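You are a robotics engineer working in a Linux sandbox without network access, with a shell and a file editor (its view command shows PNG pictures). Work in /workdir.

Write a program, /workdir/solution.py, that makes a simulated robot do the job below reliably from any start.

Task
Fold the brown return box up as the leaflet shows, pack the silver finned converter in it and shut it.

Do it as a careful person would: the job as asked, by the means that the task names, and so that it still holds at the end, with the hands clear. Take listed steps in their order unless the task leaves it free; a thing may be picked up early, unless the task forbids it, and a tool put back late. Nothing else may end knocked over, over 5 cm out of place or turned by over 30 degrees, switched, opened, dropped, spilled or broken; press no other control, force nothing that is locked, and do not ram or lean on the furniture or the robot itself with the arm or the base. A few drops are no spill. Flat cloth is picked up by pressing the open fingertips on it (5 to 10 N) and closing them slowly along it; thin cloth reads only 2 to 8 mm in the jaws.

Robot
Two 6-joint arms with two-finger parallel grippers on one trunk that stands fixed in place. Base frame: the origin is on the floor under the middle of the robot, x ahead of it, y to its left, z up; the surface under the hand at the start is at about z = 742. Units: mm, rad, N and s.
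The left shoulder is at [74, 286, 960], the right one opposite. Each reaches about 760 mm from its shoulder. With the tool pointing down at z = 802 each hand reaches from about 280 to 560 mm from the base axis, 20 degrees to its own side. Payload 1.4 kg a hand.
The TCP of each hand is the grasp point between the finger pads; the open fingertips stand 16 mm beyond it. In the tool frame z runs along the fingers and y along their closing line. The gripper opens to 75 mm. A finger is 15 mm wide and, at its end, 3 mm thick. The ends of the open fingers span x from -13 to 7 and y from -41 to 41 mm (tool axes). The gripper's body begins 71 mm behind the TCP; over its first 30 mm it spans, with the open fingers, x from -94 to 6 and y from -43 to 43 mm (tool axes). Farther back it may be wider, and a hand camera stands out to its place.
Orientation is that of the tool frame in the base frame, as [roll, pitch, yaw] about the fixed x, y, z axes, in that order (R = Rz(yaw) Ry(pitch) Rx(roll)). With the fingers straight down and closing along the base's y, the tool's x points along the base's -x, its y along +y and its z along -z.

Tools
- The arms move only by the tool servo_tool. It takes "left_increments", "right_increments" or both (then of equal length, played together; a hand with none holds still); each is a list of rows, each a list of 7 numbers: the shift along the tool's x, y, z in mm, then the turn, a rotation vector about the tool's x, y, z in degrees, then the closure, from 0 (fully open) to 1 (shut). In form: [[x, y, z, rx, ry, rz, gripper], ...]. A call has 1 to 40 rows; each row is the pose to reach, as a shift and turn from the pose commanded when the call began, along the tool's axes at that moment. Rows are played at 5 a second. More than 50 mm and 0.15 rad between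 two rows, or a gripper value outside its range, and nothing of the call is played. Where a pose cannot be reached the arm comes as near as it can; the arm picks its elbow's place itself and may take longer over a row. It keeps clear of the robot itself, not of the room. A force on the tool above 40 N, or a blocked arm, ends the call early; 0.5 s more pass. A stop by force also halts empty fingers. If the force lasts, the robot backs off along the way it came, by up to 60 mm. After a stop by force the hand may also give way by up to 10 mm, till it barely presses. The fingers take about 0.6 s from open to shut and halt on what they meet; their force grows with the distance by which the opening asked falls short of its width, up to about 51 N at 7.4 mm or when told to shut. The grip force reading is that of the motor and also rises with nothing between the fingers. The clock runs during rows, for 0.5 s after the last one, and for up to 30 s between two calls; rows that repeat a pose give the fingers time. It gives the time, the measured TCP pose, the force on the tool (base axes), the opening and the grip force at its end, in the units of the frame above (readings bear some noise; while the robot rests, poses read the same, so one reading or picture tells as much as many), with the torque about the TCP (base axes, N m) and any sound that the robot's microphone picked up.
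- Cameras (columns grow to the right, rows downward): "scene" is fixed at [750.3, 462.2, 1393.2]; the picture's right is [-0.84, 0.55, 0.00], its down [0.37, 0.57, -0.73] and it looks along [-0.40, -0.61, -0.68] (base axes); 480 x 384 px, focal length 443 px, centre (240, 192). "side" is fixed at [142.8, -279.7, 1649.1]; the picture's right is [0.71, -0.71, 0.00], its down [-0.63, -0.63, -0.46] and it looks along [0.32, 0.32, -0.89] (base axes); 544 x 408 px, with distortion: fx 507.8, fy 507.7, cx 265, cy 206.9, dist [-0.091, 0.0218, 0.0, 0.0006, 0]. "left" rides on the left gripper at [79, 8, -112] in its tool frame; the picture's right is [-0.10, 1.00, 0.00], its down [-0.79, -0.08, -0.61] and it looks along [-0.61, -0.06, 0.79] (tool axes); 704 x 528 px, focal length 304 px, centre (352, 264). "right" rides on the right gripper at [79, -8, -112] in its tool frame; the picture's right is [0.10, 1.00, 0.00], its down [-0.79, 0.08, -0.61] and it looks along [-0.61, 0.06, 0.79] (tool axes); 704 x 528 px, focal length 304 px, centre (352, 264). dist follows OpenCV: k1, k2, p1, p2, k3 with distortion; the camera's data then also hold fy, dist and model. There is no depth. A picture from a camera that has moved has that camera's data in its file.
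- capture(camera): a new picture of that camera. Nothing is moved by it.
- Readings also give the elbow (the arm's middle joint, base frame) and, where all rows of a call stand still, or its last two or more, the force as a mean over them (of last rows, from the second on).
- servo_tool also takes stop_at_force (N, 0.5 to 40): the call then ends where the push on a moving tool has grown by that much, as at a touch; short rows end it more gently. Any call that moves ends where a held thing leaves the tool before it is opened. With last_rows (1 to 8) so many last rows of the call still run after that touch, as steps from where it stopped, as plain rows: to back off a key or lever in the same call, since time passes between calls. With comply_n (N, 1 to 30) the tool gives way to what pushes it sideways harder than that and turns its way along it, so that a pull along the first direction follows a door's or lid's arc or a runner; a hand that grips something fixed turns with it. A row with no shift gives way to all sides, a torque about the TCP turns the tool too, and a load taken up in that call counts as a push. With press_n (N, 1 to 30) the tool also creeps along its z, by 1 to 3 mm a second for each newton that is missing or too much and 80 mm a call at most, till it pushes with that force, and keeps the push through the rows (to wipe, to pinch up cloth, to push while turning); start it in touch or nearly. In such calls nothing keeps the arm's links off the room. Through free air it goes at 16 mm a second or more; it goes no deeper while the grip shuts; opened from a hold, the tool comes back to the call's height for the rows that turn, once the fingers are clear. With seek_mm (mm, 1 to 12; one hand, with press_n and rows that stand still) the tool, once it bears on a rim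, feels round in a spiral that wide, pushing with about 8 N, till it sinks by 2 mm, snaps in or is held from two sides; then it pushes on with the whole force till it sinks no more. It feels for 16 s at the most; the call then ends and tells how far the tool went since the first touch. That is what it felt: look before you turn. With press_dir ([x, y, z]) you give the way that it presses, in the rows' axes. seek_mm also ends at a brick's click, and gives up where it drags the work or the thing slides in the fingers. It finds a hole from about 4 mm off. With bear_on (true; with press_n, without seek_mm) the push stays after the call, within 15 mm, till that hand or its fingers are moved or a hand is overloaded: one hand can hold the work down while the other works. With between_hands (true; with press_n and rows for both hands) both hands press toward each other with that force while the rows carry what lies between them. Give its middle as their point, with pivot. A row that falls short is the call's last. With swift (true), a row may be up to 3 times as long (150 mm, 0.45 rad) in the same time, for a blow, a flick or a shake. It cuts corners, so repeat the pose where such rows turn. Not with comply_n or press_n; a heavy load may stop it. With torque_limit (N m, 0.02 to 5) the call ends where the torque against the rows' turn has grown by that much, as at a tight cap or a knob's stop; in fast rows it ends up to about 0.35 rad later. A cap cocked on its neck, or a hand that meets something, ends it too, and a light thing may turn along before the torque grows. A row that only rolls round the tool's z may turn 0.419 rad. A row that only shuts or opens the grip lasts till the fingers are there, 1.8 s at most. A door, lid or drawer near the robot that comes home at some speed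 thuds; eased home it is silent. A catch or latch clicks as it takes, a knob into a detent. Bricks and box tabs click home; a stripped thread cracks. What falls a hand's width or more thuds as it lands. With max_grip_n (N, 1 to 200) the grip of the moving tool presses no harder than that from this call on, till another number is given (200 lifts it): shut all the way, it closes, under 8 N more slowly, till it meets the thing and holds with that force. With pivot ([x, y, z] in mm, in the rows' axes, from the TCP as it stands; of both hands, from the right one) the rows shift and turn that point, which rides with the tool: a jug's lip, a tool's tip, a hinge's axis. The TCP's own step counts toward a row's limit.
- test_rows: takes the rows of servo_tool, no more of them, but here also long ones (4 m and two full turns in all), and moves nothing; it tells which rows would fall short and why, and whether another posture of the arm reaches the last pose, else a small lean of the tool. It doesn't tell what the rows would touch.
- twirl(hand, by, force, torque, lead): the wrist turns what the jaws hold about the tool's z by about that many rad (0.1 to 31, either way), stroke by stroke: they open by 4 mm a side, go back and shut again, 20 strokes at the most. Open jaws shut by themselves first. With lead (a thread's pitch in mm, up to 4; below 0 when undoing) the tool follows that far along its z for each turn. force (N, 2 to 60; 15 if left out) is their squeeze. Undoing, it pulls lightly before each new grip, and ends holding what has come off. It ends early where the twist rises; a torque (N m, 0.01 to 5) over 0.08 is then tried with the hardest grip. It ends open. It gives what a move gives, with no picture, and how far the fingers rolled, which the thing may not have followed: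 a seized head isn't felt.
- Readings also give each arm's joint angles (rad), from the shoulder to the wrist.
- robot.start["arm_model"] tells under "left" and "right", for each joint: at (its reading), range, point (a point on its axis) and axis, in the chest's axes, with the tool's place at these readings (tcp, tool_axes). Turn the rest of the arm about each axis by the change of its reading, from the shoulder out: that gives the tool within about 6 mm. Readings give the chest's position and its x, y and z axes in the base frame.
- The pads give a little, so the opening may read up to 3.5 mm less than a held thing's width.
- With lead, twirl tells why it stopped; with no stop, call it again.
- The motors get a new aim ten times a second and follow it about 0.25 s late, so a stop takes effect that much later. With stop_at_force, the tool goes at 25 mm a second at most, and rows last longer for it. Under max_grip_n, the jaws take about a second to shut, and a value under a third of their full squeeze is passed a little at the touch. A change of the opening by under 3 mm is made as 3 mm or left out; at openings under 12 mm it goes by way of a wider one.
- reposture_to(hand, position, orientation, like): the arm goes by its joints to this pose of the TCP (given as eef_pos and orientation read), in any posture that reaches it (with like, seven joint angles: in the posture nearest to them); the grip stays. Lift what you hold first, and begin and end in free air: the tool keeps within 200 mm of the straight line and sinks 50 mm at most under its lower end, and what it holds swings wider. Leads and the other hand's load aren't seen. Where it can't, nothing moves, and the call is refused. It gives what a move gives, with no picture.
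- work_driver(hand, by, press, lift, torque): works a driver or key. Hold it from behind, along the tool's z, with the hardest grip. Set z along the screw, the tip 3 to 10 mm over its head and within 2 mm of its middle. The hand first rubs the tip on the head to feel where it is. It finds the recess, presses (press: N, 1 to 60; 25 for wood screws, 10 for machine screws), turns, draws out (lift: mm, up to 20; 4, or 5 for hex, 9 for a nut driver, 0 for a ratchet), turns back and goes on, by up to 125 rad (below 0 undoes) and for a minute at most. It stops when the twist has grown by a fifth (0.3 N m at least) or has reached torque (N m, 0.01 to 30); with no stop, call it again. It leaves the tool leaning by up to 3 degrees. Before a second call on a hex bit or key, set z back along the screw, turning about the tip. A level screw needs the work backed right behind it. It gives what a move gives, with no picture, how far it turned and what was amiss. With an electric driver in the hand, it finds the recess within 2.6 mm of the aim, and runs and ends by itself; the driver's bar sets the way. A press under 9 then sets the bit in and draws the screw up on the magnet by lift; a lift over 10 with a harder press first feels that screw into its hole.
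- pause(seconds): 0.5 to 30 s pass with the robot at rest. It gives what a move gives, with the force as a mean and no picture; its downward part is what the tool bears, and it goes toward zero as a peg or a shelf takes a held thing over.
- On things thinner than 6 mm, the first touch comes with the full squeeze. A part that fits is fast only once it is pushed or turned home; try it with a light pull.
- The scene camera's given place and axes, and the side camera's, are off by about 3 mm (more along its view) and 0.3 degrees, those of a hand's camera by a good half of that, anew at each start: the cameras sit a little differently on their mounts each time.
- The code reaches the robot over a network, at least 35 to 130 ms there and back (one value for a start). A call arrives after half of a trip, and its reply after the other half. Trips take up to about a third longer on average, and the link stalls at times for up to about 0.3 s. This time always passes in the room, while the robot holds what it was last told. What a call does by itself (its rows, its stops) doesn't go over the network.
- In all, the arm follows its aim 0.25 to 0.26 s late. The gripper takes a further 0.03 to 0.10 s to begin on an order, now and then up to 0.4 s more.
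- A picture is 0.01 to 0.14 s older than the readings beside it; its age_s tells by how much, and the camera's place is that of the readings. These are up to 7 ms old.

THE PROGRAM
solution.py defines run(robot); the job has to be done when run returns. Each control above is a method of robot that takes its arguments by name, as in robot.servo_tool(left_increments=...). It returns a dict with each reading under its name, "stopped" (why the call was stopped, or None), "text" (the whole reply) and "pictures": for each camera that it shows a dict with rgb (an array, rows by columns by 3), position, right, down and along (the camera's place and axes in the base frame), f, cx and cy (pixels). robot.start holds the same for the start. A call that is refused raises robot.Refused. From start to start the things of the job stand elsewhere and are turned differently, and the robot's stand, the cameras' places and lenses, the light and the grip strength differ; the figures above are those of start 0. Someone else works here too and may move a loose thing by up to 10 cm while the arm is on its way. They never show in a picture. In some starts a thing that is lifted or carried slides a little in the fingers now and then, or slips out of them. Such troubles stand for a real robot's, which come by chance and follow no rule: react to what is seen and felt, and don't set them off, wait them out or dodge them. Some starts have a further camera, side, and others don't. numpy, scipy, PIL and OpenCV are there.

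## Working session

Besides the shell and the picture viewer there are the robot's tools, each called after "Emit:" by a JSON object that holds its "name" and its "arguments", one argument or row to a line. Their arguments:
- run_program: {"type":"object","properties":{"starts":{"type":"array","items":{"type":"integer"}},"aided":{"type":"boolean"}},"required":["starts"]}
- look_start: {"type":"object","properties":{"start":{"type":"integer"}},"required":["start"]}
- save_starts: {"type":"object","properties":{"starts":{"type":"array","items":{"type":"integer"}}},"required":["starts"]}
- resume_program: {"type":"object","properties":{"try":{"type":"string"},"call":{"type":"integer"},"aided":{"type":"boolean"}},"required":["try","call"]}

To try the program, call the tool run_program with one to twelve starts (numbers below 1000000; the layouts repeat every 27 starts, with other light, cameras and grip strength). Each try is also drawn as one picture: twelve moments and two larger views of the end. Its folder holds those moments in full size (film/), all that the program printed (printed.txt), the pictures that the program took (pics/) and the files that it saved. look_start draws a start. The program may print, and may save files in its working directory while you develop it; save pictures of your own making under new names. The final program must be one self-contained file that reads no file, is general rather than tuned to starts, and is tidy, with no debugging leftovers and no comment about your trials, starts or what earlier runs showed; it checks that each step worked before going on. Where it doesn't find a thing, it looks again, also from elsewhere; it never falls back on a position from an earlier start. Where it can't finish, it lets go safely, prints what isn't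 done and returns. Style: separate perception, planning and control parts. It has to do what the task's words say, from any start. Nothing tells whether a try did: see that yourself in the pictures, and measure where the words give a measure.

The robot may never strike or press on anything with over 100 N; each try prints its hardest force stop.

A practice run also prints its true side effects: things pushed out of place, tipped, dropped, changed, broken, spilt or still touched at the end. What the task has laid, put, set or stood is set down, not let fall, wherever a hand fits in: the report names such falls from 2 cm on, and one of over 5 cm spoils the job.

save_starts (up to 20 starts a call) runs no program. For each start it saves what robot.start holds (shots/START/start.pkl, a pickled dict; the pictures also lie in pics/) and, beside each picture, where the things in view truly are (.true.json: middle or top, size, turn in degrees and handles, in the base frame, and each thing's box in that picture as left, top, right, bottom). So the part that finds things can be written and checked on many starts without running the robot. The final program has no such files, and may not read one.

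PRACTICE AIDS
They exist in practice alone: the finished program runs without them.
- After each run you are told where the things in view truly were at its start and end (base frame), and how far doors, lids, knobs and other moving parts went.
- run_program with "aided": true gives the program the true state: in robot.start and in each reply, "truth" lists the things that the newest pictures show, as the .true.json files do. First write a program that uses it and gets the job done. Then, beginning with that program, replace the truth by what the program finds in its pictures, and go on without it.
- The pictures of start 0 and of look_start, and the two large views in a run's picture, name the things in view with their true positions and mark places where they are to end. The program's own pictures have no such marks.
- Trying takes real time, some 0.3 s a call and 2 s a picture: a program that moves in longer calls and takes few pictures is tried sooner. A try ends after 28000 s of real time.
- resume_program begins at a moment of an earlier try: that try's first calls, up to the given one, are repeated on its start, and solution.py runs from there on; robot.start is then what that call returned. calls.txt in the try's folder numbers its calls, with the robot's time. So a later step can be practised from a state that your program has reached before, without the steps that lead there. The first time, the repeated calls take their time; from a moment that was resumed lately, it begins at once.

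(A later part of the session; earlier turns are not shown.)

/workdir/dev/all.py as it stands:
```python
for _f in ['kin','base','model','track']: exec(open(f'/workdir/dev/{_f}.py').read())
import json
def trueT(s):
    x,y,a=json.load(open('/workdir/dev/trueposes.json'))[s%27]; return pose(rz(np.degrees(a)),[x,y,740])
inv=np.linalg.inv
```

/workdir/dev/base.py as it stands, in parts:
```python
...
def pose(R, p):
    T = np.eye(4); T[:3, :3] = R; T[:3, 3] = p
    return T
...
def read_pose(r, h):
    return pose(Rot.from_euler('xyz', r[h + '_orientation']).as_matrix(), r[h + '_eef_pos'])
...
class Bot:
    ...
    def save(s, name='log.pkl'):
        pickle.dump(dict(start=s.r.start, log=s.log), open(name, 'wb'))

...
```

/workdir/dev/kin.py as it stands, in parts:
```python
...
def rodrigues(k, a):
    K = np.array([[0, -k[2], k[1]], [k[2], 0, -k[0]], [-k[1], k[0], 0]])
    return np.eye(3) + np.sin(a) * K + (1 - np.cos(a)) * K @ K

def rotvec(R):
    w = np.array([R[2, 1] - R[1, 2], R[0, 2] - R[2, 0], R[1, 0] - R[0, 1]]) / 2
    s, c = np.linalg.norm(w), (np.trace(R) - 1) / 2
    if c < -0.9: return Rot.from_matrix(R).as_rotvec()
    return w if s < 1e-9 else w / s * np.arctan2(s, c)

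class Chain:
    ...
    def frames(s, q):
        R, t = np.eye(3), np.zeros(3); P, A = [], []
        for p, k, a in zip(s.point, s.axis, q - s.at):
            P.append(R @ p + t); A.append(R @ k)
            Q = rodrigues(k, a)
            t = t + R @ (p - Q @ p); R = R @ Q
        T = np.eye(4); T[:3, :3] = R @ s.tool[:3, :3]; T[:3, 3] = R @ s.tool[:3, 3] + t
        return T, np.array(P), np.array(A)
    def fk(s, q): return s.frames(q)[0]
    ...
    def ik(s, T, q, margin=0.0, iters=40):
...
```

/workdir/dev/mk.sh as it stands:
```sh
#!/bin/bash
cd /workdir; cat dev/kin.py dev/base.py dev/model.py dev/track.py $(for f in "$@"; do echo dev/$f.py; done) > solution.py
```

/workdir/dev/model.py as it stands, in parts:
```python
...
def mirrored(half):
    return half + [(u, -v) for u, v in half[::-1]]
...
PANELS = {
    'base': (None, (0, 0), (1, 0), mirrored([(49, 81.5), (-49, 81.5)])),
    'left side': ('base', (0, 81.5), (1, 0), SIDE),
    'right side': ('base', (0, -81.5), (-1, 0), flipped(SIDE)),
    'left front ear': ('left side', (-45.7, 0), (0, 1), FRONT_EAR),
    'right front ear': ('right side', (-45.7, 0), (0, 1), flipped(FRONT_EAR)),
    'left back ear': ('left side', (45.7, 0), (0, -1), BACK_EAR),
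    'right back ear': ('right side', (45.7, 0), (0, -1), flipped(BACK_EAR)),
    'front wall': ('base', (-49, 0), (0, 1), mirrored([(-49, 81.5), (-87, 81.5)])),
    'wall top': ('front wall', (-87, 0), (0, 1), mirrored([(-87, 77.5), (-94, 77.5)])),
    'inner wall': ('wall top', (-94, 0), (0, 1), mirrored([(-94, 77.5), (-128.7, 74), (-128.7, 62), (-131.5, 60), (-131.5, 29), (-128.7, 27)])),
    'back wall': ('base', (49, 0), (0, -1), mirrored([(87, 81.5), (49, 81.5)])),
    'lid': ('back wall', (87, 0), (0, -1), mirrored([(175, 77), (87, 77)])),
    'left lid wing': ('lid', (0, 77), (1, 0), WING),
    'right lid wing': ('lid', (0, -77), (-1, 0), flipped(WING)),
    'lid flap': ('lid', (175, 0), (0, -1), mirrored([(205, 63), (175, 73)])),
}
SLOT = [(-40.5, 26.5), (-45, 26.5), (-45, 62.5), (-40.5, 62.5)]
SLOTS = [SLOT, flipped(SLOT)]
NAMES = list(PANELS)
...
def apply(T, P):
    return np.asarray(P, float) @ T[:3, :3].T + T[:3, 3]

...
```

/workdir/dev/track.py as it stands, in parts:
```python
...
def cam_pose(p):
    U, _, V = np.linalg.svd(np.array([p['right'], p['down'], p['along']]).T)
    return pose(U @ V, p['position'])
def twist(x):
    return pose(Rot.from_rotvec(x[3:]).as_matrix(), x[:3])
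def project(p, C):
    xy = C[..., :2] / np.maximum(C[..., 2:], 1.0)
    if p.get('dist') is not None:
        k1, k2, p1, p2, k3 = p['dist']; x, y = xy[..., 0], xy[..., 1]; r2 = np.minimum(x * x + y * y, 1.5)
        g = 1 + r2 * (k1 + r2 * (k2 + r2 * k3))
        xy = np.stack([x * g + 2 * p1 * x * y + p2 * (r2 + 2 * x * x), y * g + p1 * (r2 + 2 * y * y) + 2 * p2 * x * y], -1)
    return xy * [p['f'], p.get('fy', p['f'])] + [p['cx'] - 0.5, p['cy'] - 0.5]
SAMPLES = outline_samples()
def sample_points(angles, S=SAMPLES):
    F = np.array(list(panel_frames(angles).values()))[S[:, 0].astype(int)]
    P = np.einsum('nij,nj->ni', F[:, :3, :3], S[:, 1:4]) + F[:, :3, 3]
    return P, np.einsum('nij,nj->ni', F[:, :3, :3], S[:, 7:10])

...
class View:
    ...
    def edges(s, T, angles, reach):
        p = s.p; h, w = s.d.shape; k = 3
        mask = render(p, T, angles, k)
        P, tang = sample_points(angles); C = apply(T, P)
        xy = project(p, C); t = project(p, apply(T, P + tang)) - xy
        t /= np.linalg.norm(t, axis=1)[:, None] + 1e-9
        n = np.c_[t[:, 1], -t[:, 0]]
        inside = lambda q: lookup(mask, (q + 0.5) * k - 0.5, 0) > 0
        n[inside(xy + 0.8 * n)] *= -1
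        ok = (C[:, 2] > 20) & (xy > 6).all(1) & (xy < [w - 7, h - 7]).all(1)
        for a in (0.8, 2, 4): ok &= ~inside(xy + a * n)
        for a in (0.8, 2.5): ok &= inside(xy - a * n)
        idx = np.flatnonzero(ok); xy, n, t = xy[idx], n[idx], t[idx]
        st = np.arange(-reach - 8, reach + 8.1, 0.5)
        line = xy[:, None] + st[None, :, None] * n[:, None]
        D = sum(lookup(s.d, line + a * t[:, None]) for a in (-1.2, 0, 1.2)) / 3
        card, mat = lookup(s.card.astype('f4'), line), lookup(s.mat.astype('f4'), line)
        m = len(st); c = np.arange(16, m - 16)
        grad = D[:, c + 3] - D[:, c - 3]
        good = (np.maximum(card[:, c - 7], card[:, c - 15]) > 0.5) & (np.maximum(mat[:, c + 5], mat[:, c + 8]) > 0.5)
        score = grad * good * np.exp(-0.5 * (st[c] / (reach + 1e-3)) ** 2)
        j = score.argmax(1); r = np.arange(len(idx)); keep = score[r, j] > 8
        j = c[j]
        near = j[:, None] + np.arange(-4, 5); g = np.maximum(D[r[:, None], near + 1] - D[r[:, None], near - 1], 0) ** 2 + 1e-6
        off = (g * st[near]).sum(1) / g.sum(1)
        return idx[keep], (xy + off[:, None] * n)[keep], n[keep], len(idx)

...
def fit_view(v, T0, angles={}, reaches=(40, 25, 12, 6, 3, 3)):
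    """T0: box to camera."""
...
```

```bash
cd /workdir; cat > dev/calib1.py <<'EOF'
exec(open('dev/all.py').read())
out=[]
for s in (0,1,15):
    D=pickle.load(open(f'runs/005_start{s}/log.pkl','rb')); Tb=trueT(s)
    for e in D['log']:
        if e['kind']=='pic' and e['cam'] in('left','right'):
            h=e['cam']; p=e['r']['pictures'][h]; v=View(p); T0=inv(cam_pose(p))@Tb
            T,f=fit_view(v,T0,{},(40,30,20,12,6,3,3)); E=T0@inv(T)
            q=np.array(e['last'][h+'_joint angles'])[Chain.JOINTS]
            out.append(dict(s=s,h=h,p={k:x for k,x in p.items() if k!='rgb'},T=T,f=f,q=q,M=read_pose(e['last'],h),cmd=e['cmd'][h],F=e['last'][h+'_force'],tq=e['last'][h+'_ft_torque']))
            if s==0: print(s,h,len(f['r']),f['total'],'%.2f'%np.median(abs(f['r'])),E[:3,3],np.degrees(rotvec(E[:3,:3])), (inv(out[-1]['M'])@cam_pose(p))[:3,3])
pickle.dump(out,open('dev/views.pkl','wb'))
EOF
python3 dev/calib1.py | awk 'NR%3==0'
cat > dev/calib2.py <<'EOF'
exec(open('dev/all.py').read())
V=[v for v in pickle.load(open('dev/views.pkl','rb')) if np.median(abs(v['f']['r']))<1.0 and len(v['f']['r'])>120]
print(len(V))
S=SAMPLES; P,_=sample_points({})
# symmetric edge key
key={}
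ek=np.zeros(len(S),int); par=np.zeros(len(S))
for eid in np.unique(S[:,10]):
    m=S[:,10]==eid; c=S[m,1:3].mean(0); k=(NAMES[int(S[m,0][0])].replace('left ','').replace('right ',''),round(c[0]),round(abs(c[1])))
    ek[m]=key.setdefault(k,len(key))
    a=np.c_[S[m,1],abs(S[m,2])]; d=a-a.mean(0); ax=int(np.ptp(a[:,1])>np.ptp(a[:,0])); par[m]=d[:,ax]/max(abs(d[:,ax]).max(),1e-3) if abs(c[1])>1 else 0
K=len(key); x=np.zeros(2*K+1)
for it in range(6):
    H=np.eye(2*K+1)*1.0; g=x*1.0; keep=[]
    for v in V:
        f=v['f']; i=f['idx']; Pi=P[i]+S[i,4:7]*(x[ek[i]]+x[K+ek[i]]*par[i])[:,None]
        res=lambda T,Q:((project(v['p'],apply(T,Q))-f['xy'])*f['n']).sum(1)+x[-1]
        r=res(v['T'],Pi); J=np.array([(res(twist(np.eye(6)[k]*1e-4)@v['T'],Pi)-r)/1e-4 for k in range(6)]).T
        dn=(res(v['T'],Pi+S[i,4:7]*.01)-r)/.01
        A=np.zeros((len(i),2*K+1)); A[np.arange(len(i)),ek[i]]=dn; A[np.arange(len(i)),K+ek[i]]=dn*par[i]; A[:,-1]=1
        w=1/(1+(r/0.6)**2); Hc=inv(J.T@(J*w[:,None])); B=A.T@(J*w[:,None])
        H+=A.T@(A*w[:,None])-B@Hc@B.T; g+=A.T@(w*r)-B@Hc@J.T@(w*r); keep.append((v,Hc,B,J.T@(w*r),r))
    for k,i in key.items():
        if k in [('side',0,120),('front ear',-93,95),('back ear',89,94),('inner wall',-132,44),('lid flap',205,0),('lid wing',145,103)]: H[i,i]+=300; g[i]+=300*x[i]
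    d=-np.linalg.solve(H,g); x+=d
    for v,Hc,B,gj,r in keep: v['T']=twist(-Hc@(gj+B.T@d))@v['T']
    print(np.median(abs(np.concatenate([k[-1] for k in keep]))),x[-1])
cnt=np.bincount(np.concatenate([ek[v['f']['idx']] for v in V]),minlength=K)
for k,i in key.items():
    if cnt[i]>15: print(k,cnt[i],'%.2f %.2f'%(x[i],x[K+i]))
EOF
python3 dev/calib2.py
```

```text
0 left 213 262 0.48 [-3.37  0.93  5.89] [-0.91  3.79 -1.1 ] [  79.13    7.91 -112.44]
0 left 370 472 0.47 [-2.67 -9.21 -0.84] [ 1.65  0.01 -2.55] [  78.82    7.45 -112.61]
0 left 223 256 0.61 [ 6.71 -2.47  0.48] [ 2.85  2.91 -1.41] [  79.32    7.12 -112.44]
0 left 288 368 0.38 [-0.97  2.5  12.8 ] [-0.6   4.42  1.26] [  79.55    7.55 -112.4 ]
0 left 270 370 0.59 [  0.84 -10.42   1.45] [ 3.06 -0.15 -1.27] [  78.86    7.52 -112.7 ]
0 left 317 409 0.51 [ 4.28  5.18 12.73] [-0.07  3.61  0.31] [  79.68    7.94 -112.36]
0 left 279 353 0.49 [ 9.28 -5.12 -1.13] [ 2.22  1.78 -1.81] [  79.      7.76 -112.34]
0 left 228 302 0.40 [11.2  -2.04 -0.06] [ 2.15  1.97 -1.3 ] [  79.32    7.51 -112.81]
0 right 209 294 0.43 [ 1.99 -2.22  2.2 ] [-1.92 -0.27 -0.69] [  79.1    -7.97 -112.23]
0 right 360 419 0.42 [ 0.93 -7.79  3.1 ] [-1.86 -1.08 -1.1 ] [  79.44   -7.47 -111.66]
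0 right 191 207 0.43 [ 1.53 -0.16  4.68] [ 0.46 -1.39 -1.63] [  78.74   -7.67 -111.65]
0 right 322 405 0.57 [5.87 3.7  5.25] [ 0.68 -1.49 -1.3 ] [  78.69   -7.57 -111.66]
0 right 284 328 0.60 [ 3.71 -6.17  2.75] [-1.8  -0.99 -0.17] [  79.19   -7.47 -111.95]
0 right 220 292 0.51 [5.92 2.13 5.96] [ 1.03 -2.7  -0.47] [  78.7    -7.45 -111.9 ]
0 right 383 463 0.50 [5.57 0.5  3.13] [ 0.19 -1.66 -1.07] [  78.65   -7.19 -112.19]
0 right 127 241 0.46 [-10.29   4.69   2.81] [0.21 2.14 0.21] [  79.23   -8.26 -111.76]
0 right 264 294 0.49 [ 8.34 -1.97  6.94] [-0.21 -3.03 -1.04] [  78.65   -7.45 -112.05]
156
0.45305368614631986 0.31561826685910693
0.18476762537787977 0.32491366143238715
0.142720225203821 0.32118100212178774
0.13389860604391396 0.32332540708155155
0.13117140965770122 0.32683563332737203
0.12968400040454486 0.330409590982611
('base', -43, 26) 235 -0.13 0.00
('base', -45, 44) 3269 0.74 -0.03
('base', -43, 62) 194 -0.20 0.00
('base', -40, 44) 3315 -1.11 -0.01
('side', 46, 101) 35 0.27 0.27
('side', 0, 120) 8036 -0.91 -0.00
('front ear', -59, 118) 1957 -1.14 -0.02
('front ear', -82, 112) 1586 0.17 -0.36
('front ear', -93, 95) 1857 0.44 0.03
('front ear', -69, 83) 221 -1.19 0.27
('back ear', 89, 94) 1461 1.15 0.16
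('back ear', 80, 112) 1418 0.80 0.61
('back ear', 58, 118) 1890 -0.68 0.01
('back ear', 67, 83) 22 -0.76 -0.76
('front wall', -87, 0) 66 0.19 0.00
('wall top', -90, 78) 163 0.60 0.00
('inner wall', -111, 76) 2220 0.85 -0.28
('inner wall', -129, 68) 673 -0.05 -0.02
('inner wall', -130, 61) 203 -0.05 0.00
('inner wall', -132, 44) 2124 0.10 0.00
('inner wall', -130, 28) 211 -0.19 0.00
('inner wall', -129, 0) 2209 -0.03 0.00
('back wall', 87, 0) 57 0.75 0.00
('lid', 131, 77) 202 0.10 -0.20
('lid', 175, 0) 196 -0.08 0.00
('lid wing', 168, 90) 1446 -4.44 0.51
('lid wing', 145, 103) 1794 0.79 -1.95
('lid wing', 120, 101) 861 1.84 0.72
('lid wing', 106, 94) 977 0.40 0.17
('lid wing', 97, 86) 387 -0.39 0.16
('lid wing', 93, 80) 88 -1.08 0.00
('lid flap', 190, 68) 2181 -1.97 -0.69
('lid flap', 205, 0) 4287 -0.61 0.00
```

```bash
cd /workdir; cat >> dev/calib2.py <<'EOF'
pickle.dump(V,open('dev/views2.pkl','wb'))
k=4; us=np.arange(-140,215,1/k); vs=np.arange(-128,128,1/k); U,W=np.meshgrid(us,vs)
acc=np.zeros(U.shape+(3,)); wt=np.zeros(U.shape)
for s in (0,1,15):
    D=pickle.load(open(f'runs/005_start{s}/log.pkl','rb'))
    ps=[e['r']['pictures'][e['cam']] for e in D['log'] if e['kind']=='pic' and e['cam'] in('left','right')]
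    for p,v in zip(ps,[v for v in V if v['s']==s]):
        assert np.allclose(p['position'],v['p']['position'])
        C=apply(v['T'],np.stack([U,W,U*0+3],-1)); xy=project(p,C).astype('f4')
        im=cv2.remap(p['rgb'].astype('f4'),xy[...,0],xy[...,1],cv2.INTER_CUBIC)
        m=np.ones(p['rgb'].shape[:2],'f4'); cv2.fillPoly(m,[np.array([[352,205],[220,370],[150,440],[190,528],[520,528],[560,440],[480,360]])],0)
        cp=inv(v['T'])[:3,3]; cosv=(cp[2]-3)/np.linalg.norm(C,axis=-1)
        w=cv2.remap(m,xy[...,0],xy[...,1],cv2.INTER_NEAREST)*(C[...,2]>30)*(200/np.maximum(C[...,2],30))**3*cosv**10
        acc+=im*w[...,None]; wt+=w
im=acc/np.maximum(wt,1e-9)[...,None]; np.save('dev/ortho.npy',im.astype('f4'))
L=im[...,0]
prof=L[abs(vs)<22].mean(0); prof=cv2.GaussianBlur(prof[None],(0,0),6)[0]-cv2.GaussianBlur(prof[None],(0,0),40)[0]
print([ (round(us[i],1),round(prof[i],1)) for i in range(1,len(us)-1) if prof[i]<prof[i-1] and prof[i]<prof[i+1] and prof[i]<-2])
for a,b in ((-30,35),(105,160)):
    prof=L[:,(us>a)&(us<b)].mean(1); prof=cv2.GaussianBlur(prof[None],(0,0),4)[0]
    print([ (round(vs[i],1),round(prof[i],1)) for i in range(1,len(vs)-1) if prof[i]<prof[i-1] and prof[i]<prof[i+1] and 70<abs(vs[i])<90])
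o=np.clip((im[...,::-1]-30)*1.6,0,255).astype('u1')[:int(150*k)].copy()
for u in range(-140,215,10):
    cv2.line(o,((u+140)*k,0),((u+140)*k,8),(0,0,0)); 
    if u%20==0: cv2.putText(o,str(u),((u+140)*k-10,20),0,0.35,(0,0,0))
for name in NAMES:
    for q in PANELS[name][3]: cv2.circle(o,(round((q[0]+140)*k),round((q[1]+128)*k)),2,(255,0,0),-1)
cv2.imwrite('v/a.png',o)
EOF
python3 dev/calib2.py | tail -3
```

```text
[(np.float64(-129.8), np.float64(-10.0)), (np.float64(-124.5), np.float64(-2.0)), (np.float64(-117.2), np.float64(-2.1)), (np.float64(-93.8), np.float64(-6.8)), (np.float64(-86.0), np.float64(-5.6)), (np.float64(-49.0), np.float64(-9.0)), (np.float64(48.2), np.float64(-7.5)), (np.float64(86.2), np.float64(-7.7)), (np.float64(175.0), np.float64(-6.7)), (np.float64(202.5), np.float64(-4.2))]
[(np.float64(-81.0), np.float64(114.8)), (np.float64(81.0), np.float64(106.5))]
[(np.float64(-77.0), np.float64(112.0)), (np.float64(76.2), np.float64(97.6))]
```

View /workdir/v/a.png

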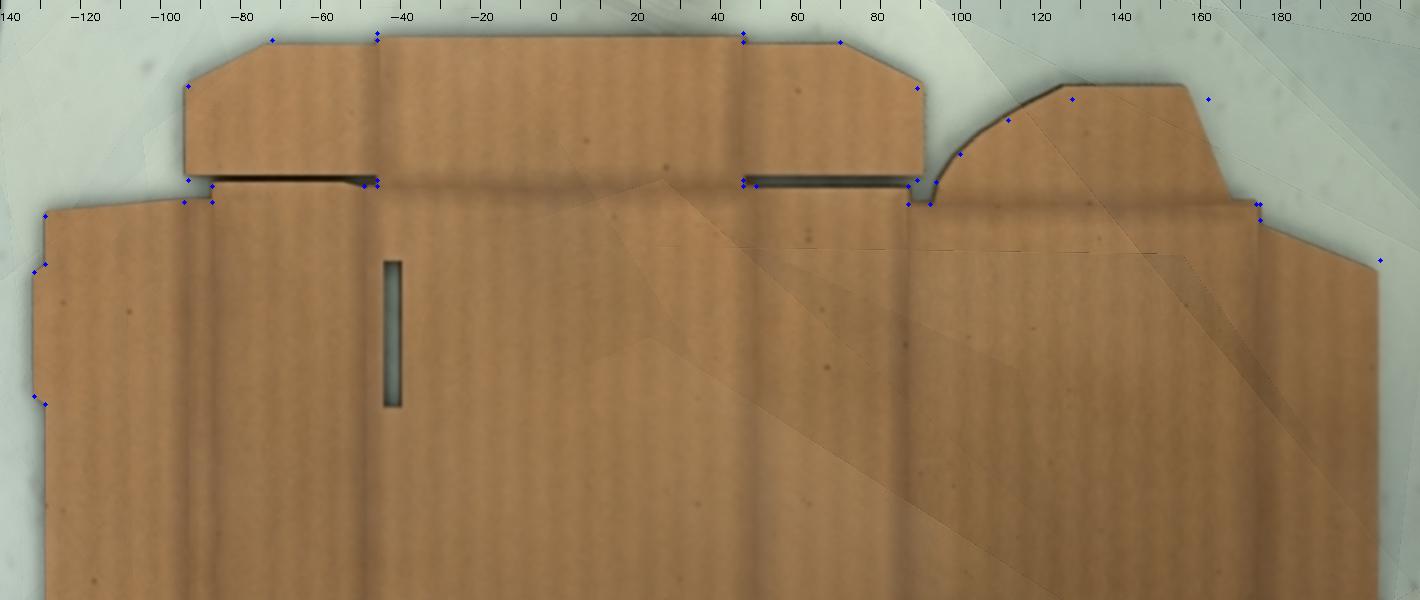

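```bash
cd /workdir; python3 - <<'EOF'
import re
s=open('dev/model.py').read()
s=re.sub(r"SIDE = .*","SIDE = [(45.7, 81.5), (45.7, 119.5), (-45.7, 119.5), (-45.7, 81.5)]",s,1)
s=re.sub(r"FRONT_EAR = .*","FRONT_EAR = [(-45.7, 84.5), (-45.7, 117.5), (-74.0, 117.5), (-94.0, 107.5), (-94.0, 84.5)]",s,1)
s=re.sub(r"BACK_EAR = .*","BACK_EAR = [(91.0, 84.5), (91.0, 107.5), (70.7, 117.5), (45.7, 117.5), (45.7, 84.5)]",s,1)
s=re.sub(r"WING = .*","WING = [(168.0, 77.0), (156.5, 107.0), (126.0, 107.0), (113.0, 100.7), (104.0, 94.5), (98.0, 88.5), (94.7, 83.5), (93.0, 77.0)]",s,1)
s=s.replace("mirrored([(-49, 81.5), (-87, 81.5)])","mirrored([(-49, 81.5), (-54, 83), (-87, 83)])")
s=s.replace("mirrored([(-87, 77.5), (-94, 77.5)])","mirrored([(-87, 78.5), (-94, 78.5)])")
s=s.replace("[(-94, 77.5), (-128.7, 74), (-128.7, 62), (-131.5, 60), (-131.5, 29), (-128.7, 27)]","[(-94, 78.5), (-129, 75), (-129, 62), (-132, 60), (-132, 29), (-129, 27)]")
s=s.replace("mirrored([(175, 77), (87, 77)])","mirrored([(175, 78.5), (168, 78.5), (168, 77), (93, 77), (93, 78.5), (87, 78.5)])")
s=s.replace("[(205, 63), (175, 73)]","[(205, 60.5), (175, 72.5)]")
s=s.replace("[(-40.5, 26.5), (-45, 26.5), (-45, 62.5), (-40.5, 62.5)]","[(-39.5, 26.3), (-44.4, 26.3), (-44.4, 62.8), (-39.5, 62.8)]")
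open('dev/model.py','w').write(s)
s=open('dev/calib2.py').read()
s=s.replace("[('side',0,120),('front ear',-93,95),('back ear',89,94),('inner wall',-132,44),('lid flap',205,0),('lid wing',145,103)]","[('side',0,120),('inner wall',-132,44),('lid flap',205,0)]")
open('dev/calib2.py','w').write(s[:s.index('k=4;')])
EOF
python3 dev/calib1.py > /dev/null; python3 dev/calib2.py | tr '\n' ';'
```

```text
156;0.16545314100359343 -0.1431732833312657;0.0941211472464551 -0.1798083820063897;0.09251148736156564 -0.19519357325859746;0.09260627372681814 -0.20211885103147084;0.09268605040803682 -0.20545463821036777;0.09278038102363248 -0.2071528497178824;('base', -42, 26) 268 0.42 0.00;('base', -44, 45) 3555 0.50 -0.03;('base', -42, 63) 225 0.28 0.00;('base', -40, 45) 3590 0.19 -0.02;('side', 46, 100) 25 1.30 -0.36;('side', 0, 120) 8016 -0.21 0.01;('side', -46, 100) 27 0.20 -0.05;('front ear', -60, 118) 1992 -0.15 -0.03;('front ear', -84, 112) 1368 -0.16 0.01;('front ear', -94, 96) 1854 -0.03 0.01;('front ear', -70, 84) 398 0.13 0.06;('back ear', 91, 96) 1440 0.62 -0.02;('back ear', 81, 113) 775 0.24 -0.05;('back ear', 58, 118) 1886 -0.13 0.01;('back ear', 68, 84) 393 0.26 -0.03;('back ear', 81, 112) 677 0.16 -0.05;('front wall', -52, 82) 24 0.08 0.00;('front wall', -87, 0) 171 0.58 0.00;('wall top', -90, 78) 180 0.09 0.00;('inner wall', -112, 77) 2469 0.37 -0.28;('inner wall', -129, 68) 670 0.13 -0.01;('inner wall', -130, 61) 204 0.22 0.00;('inner wall', -132, 44) 2120 0.09 0.00;('inner wall', -130, 28) 207 -0.02 0.00;('inner wall', -129, 0) 2203 0.14 0.00;('back wall', 68, 82) 280 0.05 0.02;('back wall', 87, 0) 66 1.45 0.00;('lid', 172, 78) 206 -0.65 0.00;('lid', 90, 78) 157 -0.66 0.00;('lid', 175, 0) 390 0.68 0.00;('lid wing', 162, 92) 1953 0.72 -0.09;('lid wing', 141, 107) 2138 -0.13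 -0.00;('lid wing', 119, 104) 502 -0.55 0.09;('lid wing', 108, 98) 487 -0.70 -0.05;('lid wing', 101, 92) 477 -0.59 -0.06;('lid wing', 96, 86) 124 -0.53 0.00;('lid wing', 94, 80) 102 -0.52 0.00;('lid wing', 120, 104) 447 -0.54 0.08;('lid flap', 190, 66) 2372 -0.01 0.02;('lid flap', 205, 0) 4096 0.07 0.00;<stdin>:3: DeprecationWarning: 'count' is passed as positional argument
<stdin>:4: DeprecationWarning: 'count' is passed as positional argument
<stdin>:5: DeprecationWarning: 'count' is passed as positional argument
<stdin>:6: DeprecationWarning: 'count' is passed as positional argument
```

```bash
cd /workdir; python3 - <<'EOF'
import re
s=open('dev/model.py').read()
s=s.replace("[(91.0, 84.5), (91.0, 107.5), (70.7, 117.5)","[(91.5, 84.5), (91.5, 107.5), (71.3, 117.5)")
s=re.sub(r"WING = .*","WING = [(168.7, 77.0), (157.3, 107.0), (127.0, 107.0), (113.9, 100.6), (104.7, 94.3), (98.6, 88.3), (95.2, 83.3), (93.5, 77.0)]",s,count=1)
s=s.replace("[(175, 78.5), (168, 78.5), (168, 77), (93, 77), (93, 78.5), (87, 78.5)]","[(175.5, 78), (168.7, 78), (168.7, 77), (93.5, 77), (93.5, 78), (87, 78)]")
s=s.replace("(-129, 75), (-129, 62)","(-129, 75.6), (-129, 62)")
s=s.replace("[(-39.5, 26.3), (-44.4, 26.3), (-44.4, 62.8), (-39.5, 62.8)]","[(-39.7, 26.6), (-44, 26.6), (-44, 62.6), (-39.7, 62.6)]")
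open('dev/model.py','w').write(s)
s=open('dev/track.py').read()
s=s.replace("off = (g * st[near]).sum(1) / g.sum(1)","off = (g * st[near]).sum(1) / g.sum(1) + 0.15")
open('dev/track.py','w').write(s)
EOF
python3 dev/calib1.py > /dev/null; python3 dev/calib2.py | head -6 | tr '\n' ';'
cat > /tmp/t.py <<'EOF'
exec(open('dev/all.py').read())
V=pickle.load(open('dev/views.pkl','rb'))
for s in (0,1,15):
  st=pickle.load(open(f'runs/005_start{s}/log.pkl','rb'))['start']
  for h in ('left','right'):
    c=Chain(st,h); vs=[v for v in V if v['s']==s and v['h']==h]
    X=[inv(v['M'])@cam_pose(v['p']) for v in vs]; Xm=pose(Rot.from_matrix([x[:3,:3] for x in X]).mean().as_matrix(),np.mean([x[:3,3] for x in X],0))
    print(s,h,Xm[:3].ravel().round(4).tolist(), np.std([x[:3,3] for x in X],0))
    dq=[]
    for i,v in enumerate(vs):
        Tt=trueT(s)@inv(v['T'])@inv(Xm); q,e=c.ik(Tt,v['q'],-0.3); dq.append(np.degrees(q-v['q']))
        qc,_=c.ik(v['cmd'],v['q'])
        if s==0 and h=='left': print(v['q'],dq[-1],np.degrees(qc-v['q']),np.sign(v['q']-vs[i-1]['q']))
    print('mean',np.mean(dq,0),'sd',np.std(dq,0))
EOF
python3 /tmp/t.py
```

```text
156;0.12448557693553969 0.0009376013540043049;0.09461406461701269 -0.008254434582624356;0.09511874646812525 -0.014686994534041566;0.0951151553560162 -0.018505184994691434;0.09533918564606597 -0.020665553562995438;0 left [-0.0979, -0.7873, -0.6088, 79.0863, 0.9952, -0.0777, -0.0595, 7.5671, -0.0005, -0.6117, 0.7911, -112.4296] [0.34 0.28 0.45]
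[ 0.62  0.58  1.67  0.66  1.24 -0.41] [-1.35  2.06 -2.25  3.65  0.16  0.7 ] [-0.15  0.4  -0.14 -0.18 -0.5  -0.79] [-1.  1. -1.  1. -1.  1.]
[0.82 0.8  1.1  1.15 1.55 1.49] [-1.28  2.45 -2.67  3.59  0.67  0.77] [ 0.17  0.67 -0.82  0.48  0.15  0.41] [ 1.  1. -1.  1.  1.  1.]
[0.43 0.93 1.03 1.14 1.27 1.36] [-0.99  2.97 -4.48  4.56  0.39  1.2 ] [-0.15  0.34 -0.24  0.53 -0.35  0.1 ] [-1.  1. -1. -1. -1. -1.]
[0.84 0.86 1.12 1.27 1.69 1.13] [-1.31  2.42 -2.71  3.16  0.77  0.97] [ 0.01 -0.24 -0.09  0.1   0.34  0.02] [ 1. -1.  1.  1.  1. -1.]
[0.5  0.26 2.13 0.25 1.18 0.78] [-1.06  2.22 -2.15  3.55 -0.16  0.64] [-0.02 -0.49  0.35 -0.36 -0.12  0.13] [-1. -1.  1. -1. -1. -1.]
[ 0.73  0.87  1.04  1.2   1.8  -0.79] [-1.2   2.28 -2.84  3.22  0.21  1.02] [ 0.18  0.2   0.17 -0.54  0.38 -0.26] [ 1.  1. -1.  1.  1. -1.]
[ 0.75  0.9   0.89  1.2   1.63 -0.91] [-1.2   2.57 -3.14  3.72  0.22  1.02] [ 0.14  0.54 -0.44  0.35 -0.33 -0.49] [ 1.  1. -1. -1. -1. -1.]
[ 0.67  0.66  1.34  0.97  1.53 -0.41] [-0.84  2.06 -2.04  2.99  0.28  0.9 ] [-0.21 -0.28 -0.06  0.16 -0.1  -0.11] [-1. -1.  1. -1. -1.  1.]
[0.88 1.04 0.85 1.12 1.41 0.18] [-1.28  2.78 -3.56  4.26  0.65  0.85] [ 0.1   0.69 -0.56  0.57 -0.36  0.07] [ 1.  1. -1.  1. -1.  1.]
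[ 0.75  0.78  1.46  0.61  1.32 -1.22] [-1.09  1.94 -1.85  3.5   0.23  0.81] [-0.24 -0.32  0.21 -0.23 -0.32 -0.17] [-1. -1.  1. -1. -1. -1.]
[ 0.8   0.42  2.08  0.09  1.65 -1.06] [-1.68  1.83 -1.17  2.55 -0.64  0.32] [ 0.17 -0.47  0.51 -0.55  0.43  0.31] [ 1. -1.  1. -1.  1.  1.]
[ 0.72  0.51  2.08 -0.06  1.38  1.44] [-1.76  1.93 -1.98  3.83 -0.3   0.02] [ 0.07 -0.35  0.4  -0.46 -0.07  0.05] [-1.  1.  1. -1. -1.  1.]
[0.56 0.71 1.37 0.94 1.46 1.33] [-0.87  2.26 -2.94  3.61  0.45  1.04] [-0.22  0.44 -0.55  0.55  0.42 -0.28] [-1.  1. -1.  1.  1. -1.]
[ 0.75  0.44  1.68  0.87  1.71 -0.29] [-1.47  1.75 -0.97  2.1   0.03  0.64] [ 0.17 -0.24  0.03  0.02  0.3  -0.28] [ 1. -1.  1. -1.  1. -1.]
[ 1.01  0.85  1.44  0.64  2.03 -0.49] [-1.74  1.53 -0.88  1.91  0.12  0.27] [ 0.15  0.42 -0.63  0.03  0.43 -0.28] [ 1.  1. -1. -1.  1. -1.]
[ 0.69  0.67  1.67  0.56  1.45 -0.12] [-1.2   2.03 -2.27  3.43  0.11  0.6 ] [-0.18 -0.5   0.33 -0.26 -0.24  0.31] [-1. -1.  1. -1. -1.  1.]
[ 0.78  0.97  0.89  1.21  1.83 -0.67] [-1.25  2.56 -3.19  3.46  0.16  1.03] [ 0.05  0.42 -0.6   0.49  0.21 -0.18] [ 1.  1. -1.  1.  1. -1.]
[0.86 0.7  1.59 0.52 1.49 1.4 ] [-1.42  1.98 -1.87  3.47  0.42  0.38] [ 0.26 -0.32  0.31 -0.58  0.13  0.16] [ 1. -1.  1. -1. -1.  1.]
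[ 0.85  0.57  1.82  0.23  2.1  -1.34] [-1.3   1.77 -1.04  1.77 -0.51  0.13] [-0.33 -0.42  0.3  -0.42 -0.32 -0.47] [-1. -1.  1. -1.  1. -1.]
[ 0.74  1.26  0.5   1.43  1.54 -1.28] [-0.81  5.18 -6.81  6.6   0.63  1.16] [-0.19  1.36 -2.37  1.88 -0.27 -0.11] [-1.  1. -1.  1. -1.  1.]
[0.76 0.62 1.5  0.74 1.49 0.2 ] [-1.46  1.93 -1.72  3.01  0.02  0.47] [ 0.09 -0.42  0.4  -0.68  0.16  0.1 ] [ 1. -1.  1. -1. -1.  1.]
[0.66 0.73 1.22 1.13 1.37 0.92] [-0.96  2.58 -3.23  3.92  0.68  0.99] [-0.23  0.28 -0.29  0.29 -0.16  0.23] [-1.  1. -1.  1. -1.  1.]
[ 0.98  0.47  1.92  0.34  1.62 -1.43] [-1.72  1.68 -0.96  2.7  -0.09  0.25] [-0.09 -0.54  0.44 -0.68 -0.18 -0.12] [ 1. -1.  1. -1.  1. -1.]
[0.78 0.56 1.7  0.47 1.43 0.49] [-1.34  1.88 -1.55  3.15  0.01  0.32] [-0.25 -0.44  0.3  -0.18 -0.18  0.13] [-1.  1. -1.  1. -1.  1.]
[0.69 0.73 1.43 0.82 1.21 1.32] [-1.02  2.36 -2.99  4.28  0.73  0.8 ] [-0.35  0.34 -0.29  0.54 -0.52  0.03] [-1.  1. -1.  1. -1.  1.]
[ 0.9   0.54  1.69  0.64  1.96 -0.78] [-1.55  1.64 -0.84  1.91 -0.04  0.42] [ 0.12 -0.53  0.57 -0.6   0.41 -0.28] [ 1. -1.  1. -1.  1. -1.]
mean [-1.27  2.25 -2.39  3.38  0.2   0.68] sd [0.27 0.69 1.28 0.97 0.36 0.33]
0 right [0.0972, -0.7863, -0.6101, 78.9036, 0.9953, 0.0767, 0.0596, -7.6714, -0.0001, -0.6131, 0.79, -111.8836] [0.38 0.32 0.22]
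mean [ 0.44 -0.26  1.15 -1.97  1.13  0.12] sd [0.35 0.37 0.47 0.42 0.3  0.42]
1 left [-0.0986, -0.787, -0.6091, 79.0155, 0.9951, -0.0783, -0.0599, 7.5035, -0.0006, -0.612, 0.7909, -112.5948] [0.33 0.3  0.23]
mean [ 0.11 -1.85  3.17 -4.14 -1.45  1.12] sd [0.22 0.53 1.05 0.7  0.24 0.23]
1 right [0.0968, -0.7866, -0.6098, 79.2169, 0.9953, 0.0763, 0.0596, -7.7781, -0.0003, -0.6128, 0.7903, -111.6627] [0.34 0.55 0.13]
mean [-1.19 -0.78  2.46 -2.15 -3.02  0.52] sd [0.19 0.54 1.05 0.61 0.18 0.26]
15 left [-0.0981, -0.7871, -0.609, 79.0987, 0.9952, -0.0782, -0.0593, 7.529, -0.001, -0.6119, 0.7909, -112.6328] [0.48 0.27 0.24]
mean [-1.5   1.92 -1.97  2.22 -1.42 -0.53] sd [0.37 0.25 0.48 0.34 0.32 0.35]
15 right [0.0974, -0.7868, -0.6095, 78.9172, 0.9952, 0.0766, 0.0601, -7.5281, -0.0006, -0.6125, 0.7905, -111.6901] [0.66 0.48 0.33]
mean [ 0.69 -0.65  2.14 -2.74  0.89  1.77] sd [0.33 0.77 1.45 0.87 0.24 0.4 ]
```

```bash
cd /workdir; cat > dev/calib3.py <<'EOF'
exec(open('dev/all.py').read())
from scipy.optimize import least_squares
V=pickle.load(open('dev/views.pkl','rb'))
def grav(c,q):
    T,P,A=c.frames(q)
    com=[(P[1]+P[2])/2,(P[2]+P[3])/2,P[3],P[4],P[5]+(T[:3,3]-P[5])*0.3]; m=[1.47,0.98,0.47,0.4,0.9]; first=[1,2,3,4,5]
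    return np.array([sum(np.cross(com[i]-P[j],[0,0,-9.81e-3*m[i]])@A[j] for i in range(5) if first[i]>=j) for j in range(6)])
groups=dict(off=6,grav=6,gain=6,base=6,tool=6,dirn=6,sgn=6,length=2,err=6,sin=12)
def fit(s,h,use,verbose=False):
    st=pickle.load(open(f'runs/005_start{s}/log.pkl','rb'))['start'] if s not in ST else ST[s]; ST[s]=st
    c=Chain(st,h); vs=[v for v in V if v['s']==s and v['h']==h]
    for i,v in enumerate(vs):
        if 'g' not in v:
            v['qq']=c.ik(v['M'],v['q'],-.1)[0]; v['g']=grav(c,v['q']); v['dirn']=np.sign(v['q']-vs[i-1]['q']); v['err']=c.ik(v['cmd'],v['q'])[0]-v['q']
            v['X']=inv(c.fk(v['qq']))@cam_pose(v['p']); v['C']=trueT(s)@inv(v['T'])
    Xm=pose(Rot.from_matrix([v['X'][:3,:3] for v in vs]).mean().as_matrix(),np.mean([v['X'][:3,3] for v in vs],0))
    def split(x):
        o={k:np.zeros(n) for k,n in groups.items()}; i=0
        for k in use: o[k]=x[i:i+groups[k]]; i+=groups[k]
        return o
    sc=np.array([1,1,1,1/57.3,1/57.3,1/57.3])
    def err(x):
        o=split(x); out=[]
        for v in vs:
            q=v['qq']+np.radians(o['off']+o['grav']*v['g']+o['gain']*(v['q']-[.7,.7,1.4,.8,1.5,0])+o['dirn']*v['dirn']+o['sgn']*np.tanh(v['g']*10)+o['sin'][:6]*np.sin(v['q'])+o['sin'][6:]*np.cos(v['q']))+o['err']*v['err']
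            T,P,A=c.frames(q)
            T[:3,3]+=o['length'][0]*(P[2]-P[1])/264+o['length'][1]*(P[3]-P[2])/252
            B=pose(np.eye(3),[400,0,740]); T=B@twist(o['base']*sc)@inv(B)@T
            Tt=T@twist(o['tool']*sc)
            E=inv(Tt)@v['C']@inv(Xm)
            out.append(np.r_[E[:3,3],np.degrees(rotvec(E[:3,:3]))])
        return np.array(out)
    n=sum(groups[k] for k in use)
    r=least_squares(lambda x:np.r_[(err(x)/[.4,.4,.4,.1,.1,.1]).ravel(),x/5],np.zeros(n),loss='soft_l1')
    e=err(r.x); return e,split(r.x)
ST={}
if __name__=='__main__':
  for use in [['off'],['tool'],['off','tool'],['off','base'],['off','tool','base'],['off','grav'],['off','tool','grav'],['off','tool','gain'],['off','tool','dirn'],['off','tool','err'],['off','tool','length'],['off','tool','base','grav','dirn']]:
    es=[fit(s,h,use)[0] for s in (0,1) for h in ('left','right')]
    print(use,np.sqrt((np.vstack(es)**2).mean(0)))
EOF
time python3 dev/calib3.py
```

```text
['off'] [1.75 1.99 1.26 0.26 0.28 0.19]
['tool'] [5.66 4.35 2.88 1.73 1.59 0.58]
['off', 'tool'] [1.43 1.67 1.28 0.24 0.25 0.19]
['off', 'base'] [1.36 1.39 0.9  0.21 0.19 0.15]
['off', 'tool', 'base'] [0.86 1.06 0.88 0.19 0.16 0.15]
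['off', 'grav'] [1.57 1.61 1.16 0.3  0.3  0.18]
['off', 'tool', 'grav'] [1.24 1.29 1.08 0.28 0.28 0.18]
['off', 'tool', 'gain'] [0.95 1.07 1.12 0.26 0.28 0.19]
['off', 'tool', 'dirn'] [1.22 1.33 1.18 0.26 0.26 0.16]
['off', 'tool', 'err'] [1.31 1.52 1.25 0.26 0.25 0.16]
['off', 'tool', 'length'] [1.15 1.12 1.12 0.24 0.26 0.2 ]
['off', 'tool', 'base', 'grav', 'dirn'] [0.57 0.91 0.8  0.18 0.13 0.09]
real	1m20.714s
user	1m20.643s
sys	0m0.175s
```

```bash
cd /workdir; cat > dev/calib3.py <<'EOF'
exec(open('dev/all.py').read())
from scipy.optimize import least_squares
V=pickle.load(open('dev/views.pkl','rb'))
def grav(c,q):
    T,P,A=c.frames(q)
    com=[(P[1]+P[2])/2,(P[2]+P[3])/2,P[3],P[4],P[5]+(T[:3,3]-P[5])*0.3]; m=[1.47,0.98,0.47,0.4,0.9]; first=[1,2,3,4,5]
    return np.array([sum(np.cross(com[i]-P[j],[0,0,-9.81e-3*m[i]])@A[j] for i in range(5) if first[i]>=j) for j in range(6)])
ST={}; CACHE={}
def data(s,h):
    if (s,h) in CACHE: return CACHE[s,h]
    if s not in ST: ST[s]=pickle.load(open(f'runs/005_start{s}/log.pkl','rb'))['start']
    c=Chain(ST[s],h); vs=[v for v in V if v['s']==s and v['h']==h]
    X=[inv(v['M'])@cam_pose(v['p']) for v in vs]; Xm=pose(Rot.from_matrix([x[:3,:3] for x in X]).mean().as_matrix(),np.mean([x[:3,3] for x in X],0))
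    rows=[]
    for i,v in enumerate(vs):
        M=cam_pose(v['p'])@inv(Xm); q=c.ik(M,v['q'],-.1)[0]; g=grav(c,q); dirn=np.sign(v['q']-vs[i-1]['q']); err=np.degrees(c.ik(v['cmd'],v['q'])[0]-q)
        Tt=trueT(s)@inv(v['T'])@inv(Xm)
        rows.append(dict(q=q,g=g,dirn=dirn,err=err,Tt=Tt,H=v['f']['H']))
    CACHE[s,h]=c,Xm,rows; return CACHE[s,h]
def basis(c,r,q):
    T,P,A=c.frames(q); p=T[:3,3]; k=1/57.3
    rot=lambda a,o:np.r_[np.cross(a,p-o)*k,a]
    J=np.array([rot(A[j],P[j]) for j in range(6)]).T
    tr=lambda a:np.r_[a,0,0,0]; I=np.eye(3)
    # link frames
    Rs=[];R=np.eye(3)
    for kx,a in zip(c.axis,q-c.at): R=R@rodrigues(kx,a); Rs.append(R)
    B=dict(off=J,grav=J*r['g'],gain=J*(q-[.7,.7,1.4,.8,1.5,0]),dirn=J*r['dirn'],err=J*r['err'],sgn=J*np.tanh(r['g']*10),sin=np.c_[J*np.sin(2*q),J*np.cos(2*q)],
      base=np.array([tr(a) for a in I]+[rot(a,np.array([400,0,740])) for a in I]).T,
      box=np.array([tr(a) for a in I[:2]]+[rot(I[2],np.array([400,0,740]))]).T,
      tool=np.array([tr(a) for a in T[:3,:3].T]+[rot(a,p) for a in T[:3,:3].T]).T,
      length=np.array([tr((P[2]-P[1])/264),tr((P[3]-P[2])/252)]).T,
      shift=np.array([tr(a) for R in Rs[:5] for a in R.T]).T,
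      tilt=np.array([rot(a,P[j]) for j,R in enumerate(Rs[:5]) for a in R.T]).T)
    return T,B
SIG=dict(off=3,grav=.2,gain=1,dirn=.2,err=.5,sgn=.3,sin=.3,base=2,box=.3,tool=2,length=2,shift=2,tilt=.5)
def fit(s,h,use,test=None):
    c,Xm,rows=data(s,h); off=np.zeros(6)
    for it in range(2):
        As,es,Ws=[],[],[]
        for r in rows:
            T,B=basis(c,r,r['q']+np.radians(off))
            e=np.r_[r['Tt'][:3,3]-T[:3,3],np.degrees(rotvec(r['Tt'][:3,:3]@T[:3,:3].T))]+B['off']@off
            # pnp covariance in these coordinates
            C=r['Tt']@Xm; R=C[:3,:3]; d=T[:3,3]-C[:3,3]; K=np.array([[0,-d[2],d[1]],[d[2],0,-d[0]],[-d[1],d[0],0]])
            G=np.block([[R,-K@R],[np.zeros((3,3)),R*57.3]]); cov=G@inv(r['H'])@G.T*2+np.diag([.3,.3,.3,.04,.04,.04])**2
            As.append(np.hstack([B[k] for k in use])); es.append(e); Ws.append(np.linalg.cholesky(inv(cov)).T)
        sig=np.concatenate([np.full(B[k].shape[1],SIG[k]) for k in use])
        A=np.vstack([W@a for W,a in zip(Ws,As)]); b=np.concatenate([W@e for W,e in zip(Ws,es)])
        Hh=A.T@A+np.diag(1/sig**2); x=np.linalg.solve(Hh,A.T@b); off=x[:6]
    loo=[]
    for W,a,e in zip(Ws,As,es):
        wa=W@a; xi=np.linalg.solve(Hh-wa.T@wa,A.T@b-wa.T@W@e); loo.append(e-a@xi)
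    i=0;o={}
    for k in use: o[k]=x[i:i+B[k].shape[1]]; i+=B[k].shape[1]
    ev=((A@x-b)**2).sum()+(x**2/sig**2).sum()+np.linalg.slogdet(Hh)[1]+2*np.log(sig).sum()
    return np.array(loo),o,ev
if __name__=='__main__':
  b0=['off','box','tool']
  for use in [b0]+[b0+[k] for k in ['base','grav','gain','dirn','err','sgn','sin','length','shift','tilt']]+[b0+['shift','tilt']+[k] for k in ['base','grav','gain','dirn','err','sgn','sin']]:
    es=[fit(s,h,use) for s in (0,1,15) for h in ('left','right')]
    print(use[3:],np.sqrt((np.vstack([e[0] for e in es])**2).mean(0)),round(sum(e[2] for e in es)))
EOF
time python3 dev/calib3.py
```

```text
[] [1.27 1.44 1.27 0.26 0.23 0.19] 13120
['base'] [1.21 1.24 1.07 0.24 0.21 0.15] 9493
['grav'] [1.18 1.48 1.27 0.28 0.23 0.19] 11843
['gain'] [1.03 1.24 1.34 0.28 0.23 0.2 ] 10570
['dirn'] [1.19 1.32 1.31 0.25 0.24 0.16] 11059
['err'] [1.25 1.4  1.37 0.27 0.23 0.15] 9794
['sgn'] [1.33 1.52 1.3  0.29 0.25 0.18] 12568
['sin'] [1.08 1.27 1.31 0.28 0.22 0.21] 9217
['length'] [1.14 1.39 1.28 0.27 0.21 0.19] 11765
['shift'] [1.19 1.36 1.28 0.27 0.21 0.19] 11218
['tilt'] [1.32 1.38 1.22 0.24 0.22 0.16] 11520
['shift', 'tilt', 'base'] [1.09 1.21 1.17 0.22 0.2  0.17] 8354
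['shift', 'tilt', 'grav'] [1.21 1.35 1.33 0.25 0.19 0.16] 9701
['shift', 'tilt', 'gain'] [1.11 1.24 1.31 0.25 0.2  0.17] 8958
['shift', 'tilt', 'dirn'] [1.12 1.28 1.35 0.25 0.22 0.13] 8248
['shift', 'tilt', 'err'] [1.15 1.3  1.32 0.24 0.2  0.12] 6834
['shift', 'tilt', 'sgn'] [1.34 1.41 1.3  0.27 0.23 0.16] 9763
['shift', 'tilt', 'sin'] [1.09 1.28 1.32 0.26 0.21 0.17] 7655
real	0m9.572s
user	0m9.597s
sys	0m0.172s
```

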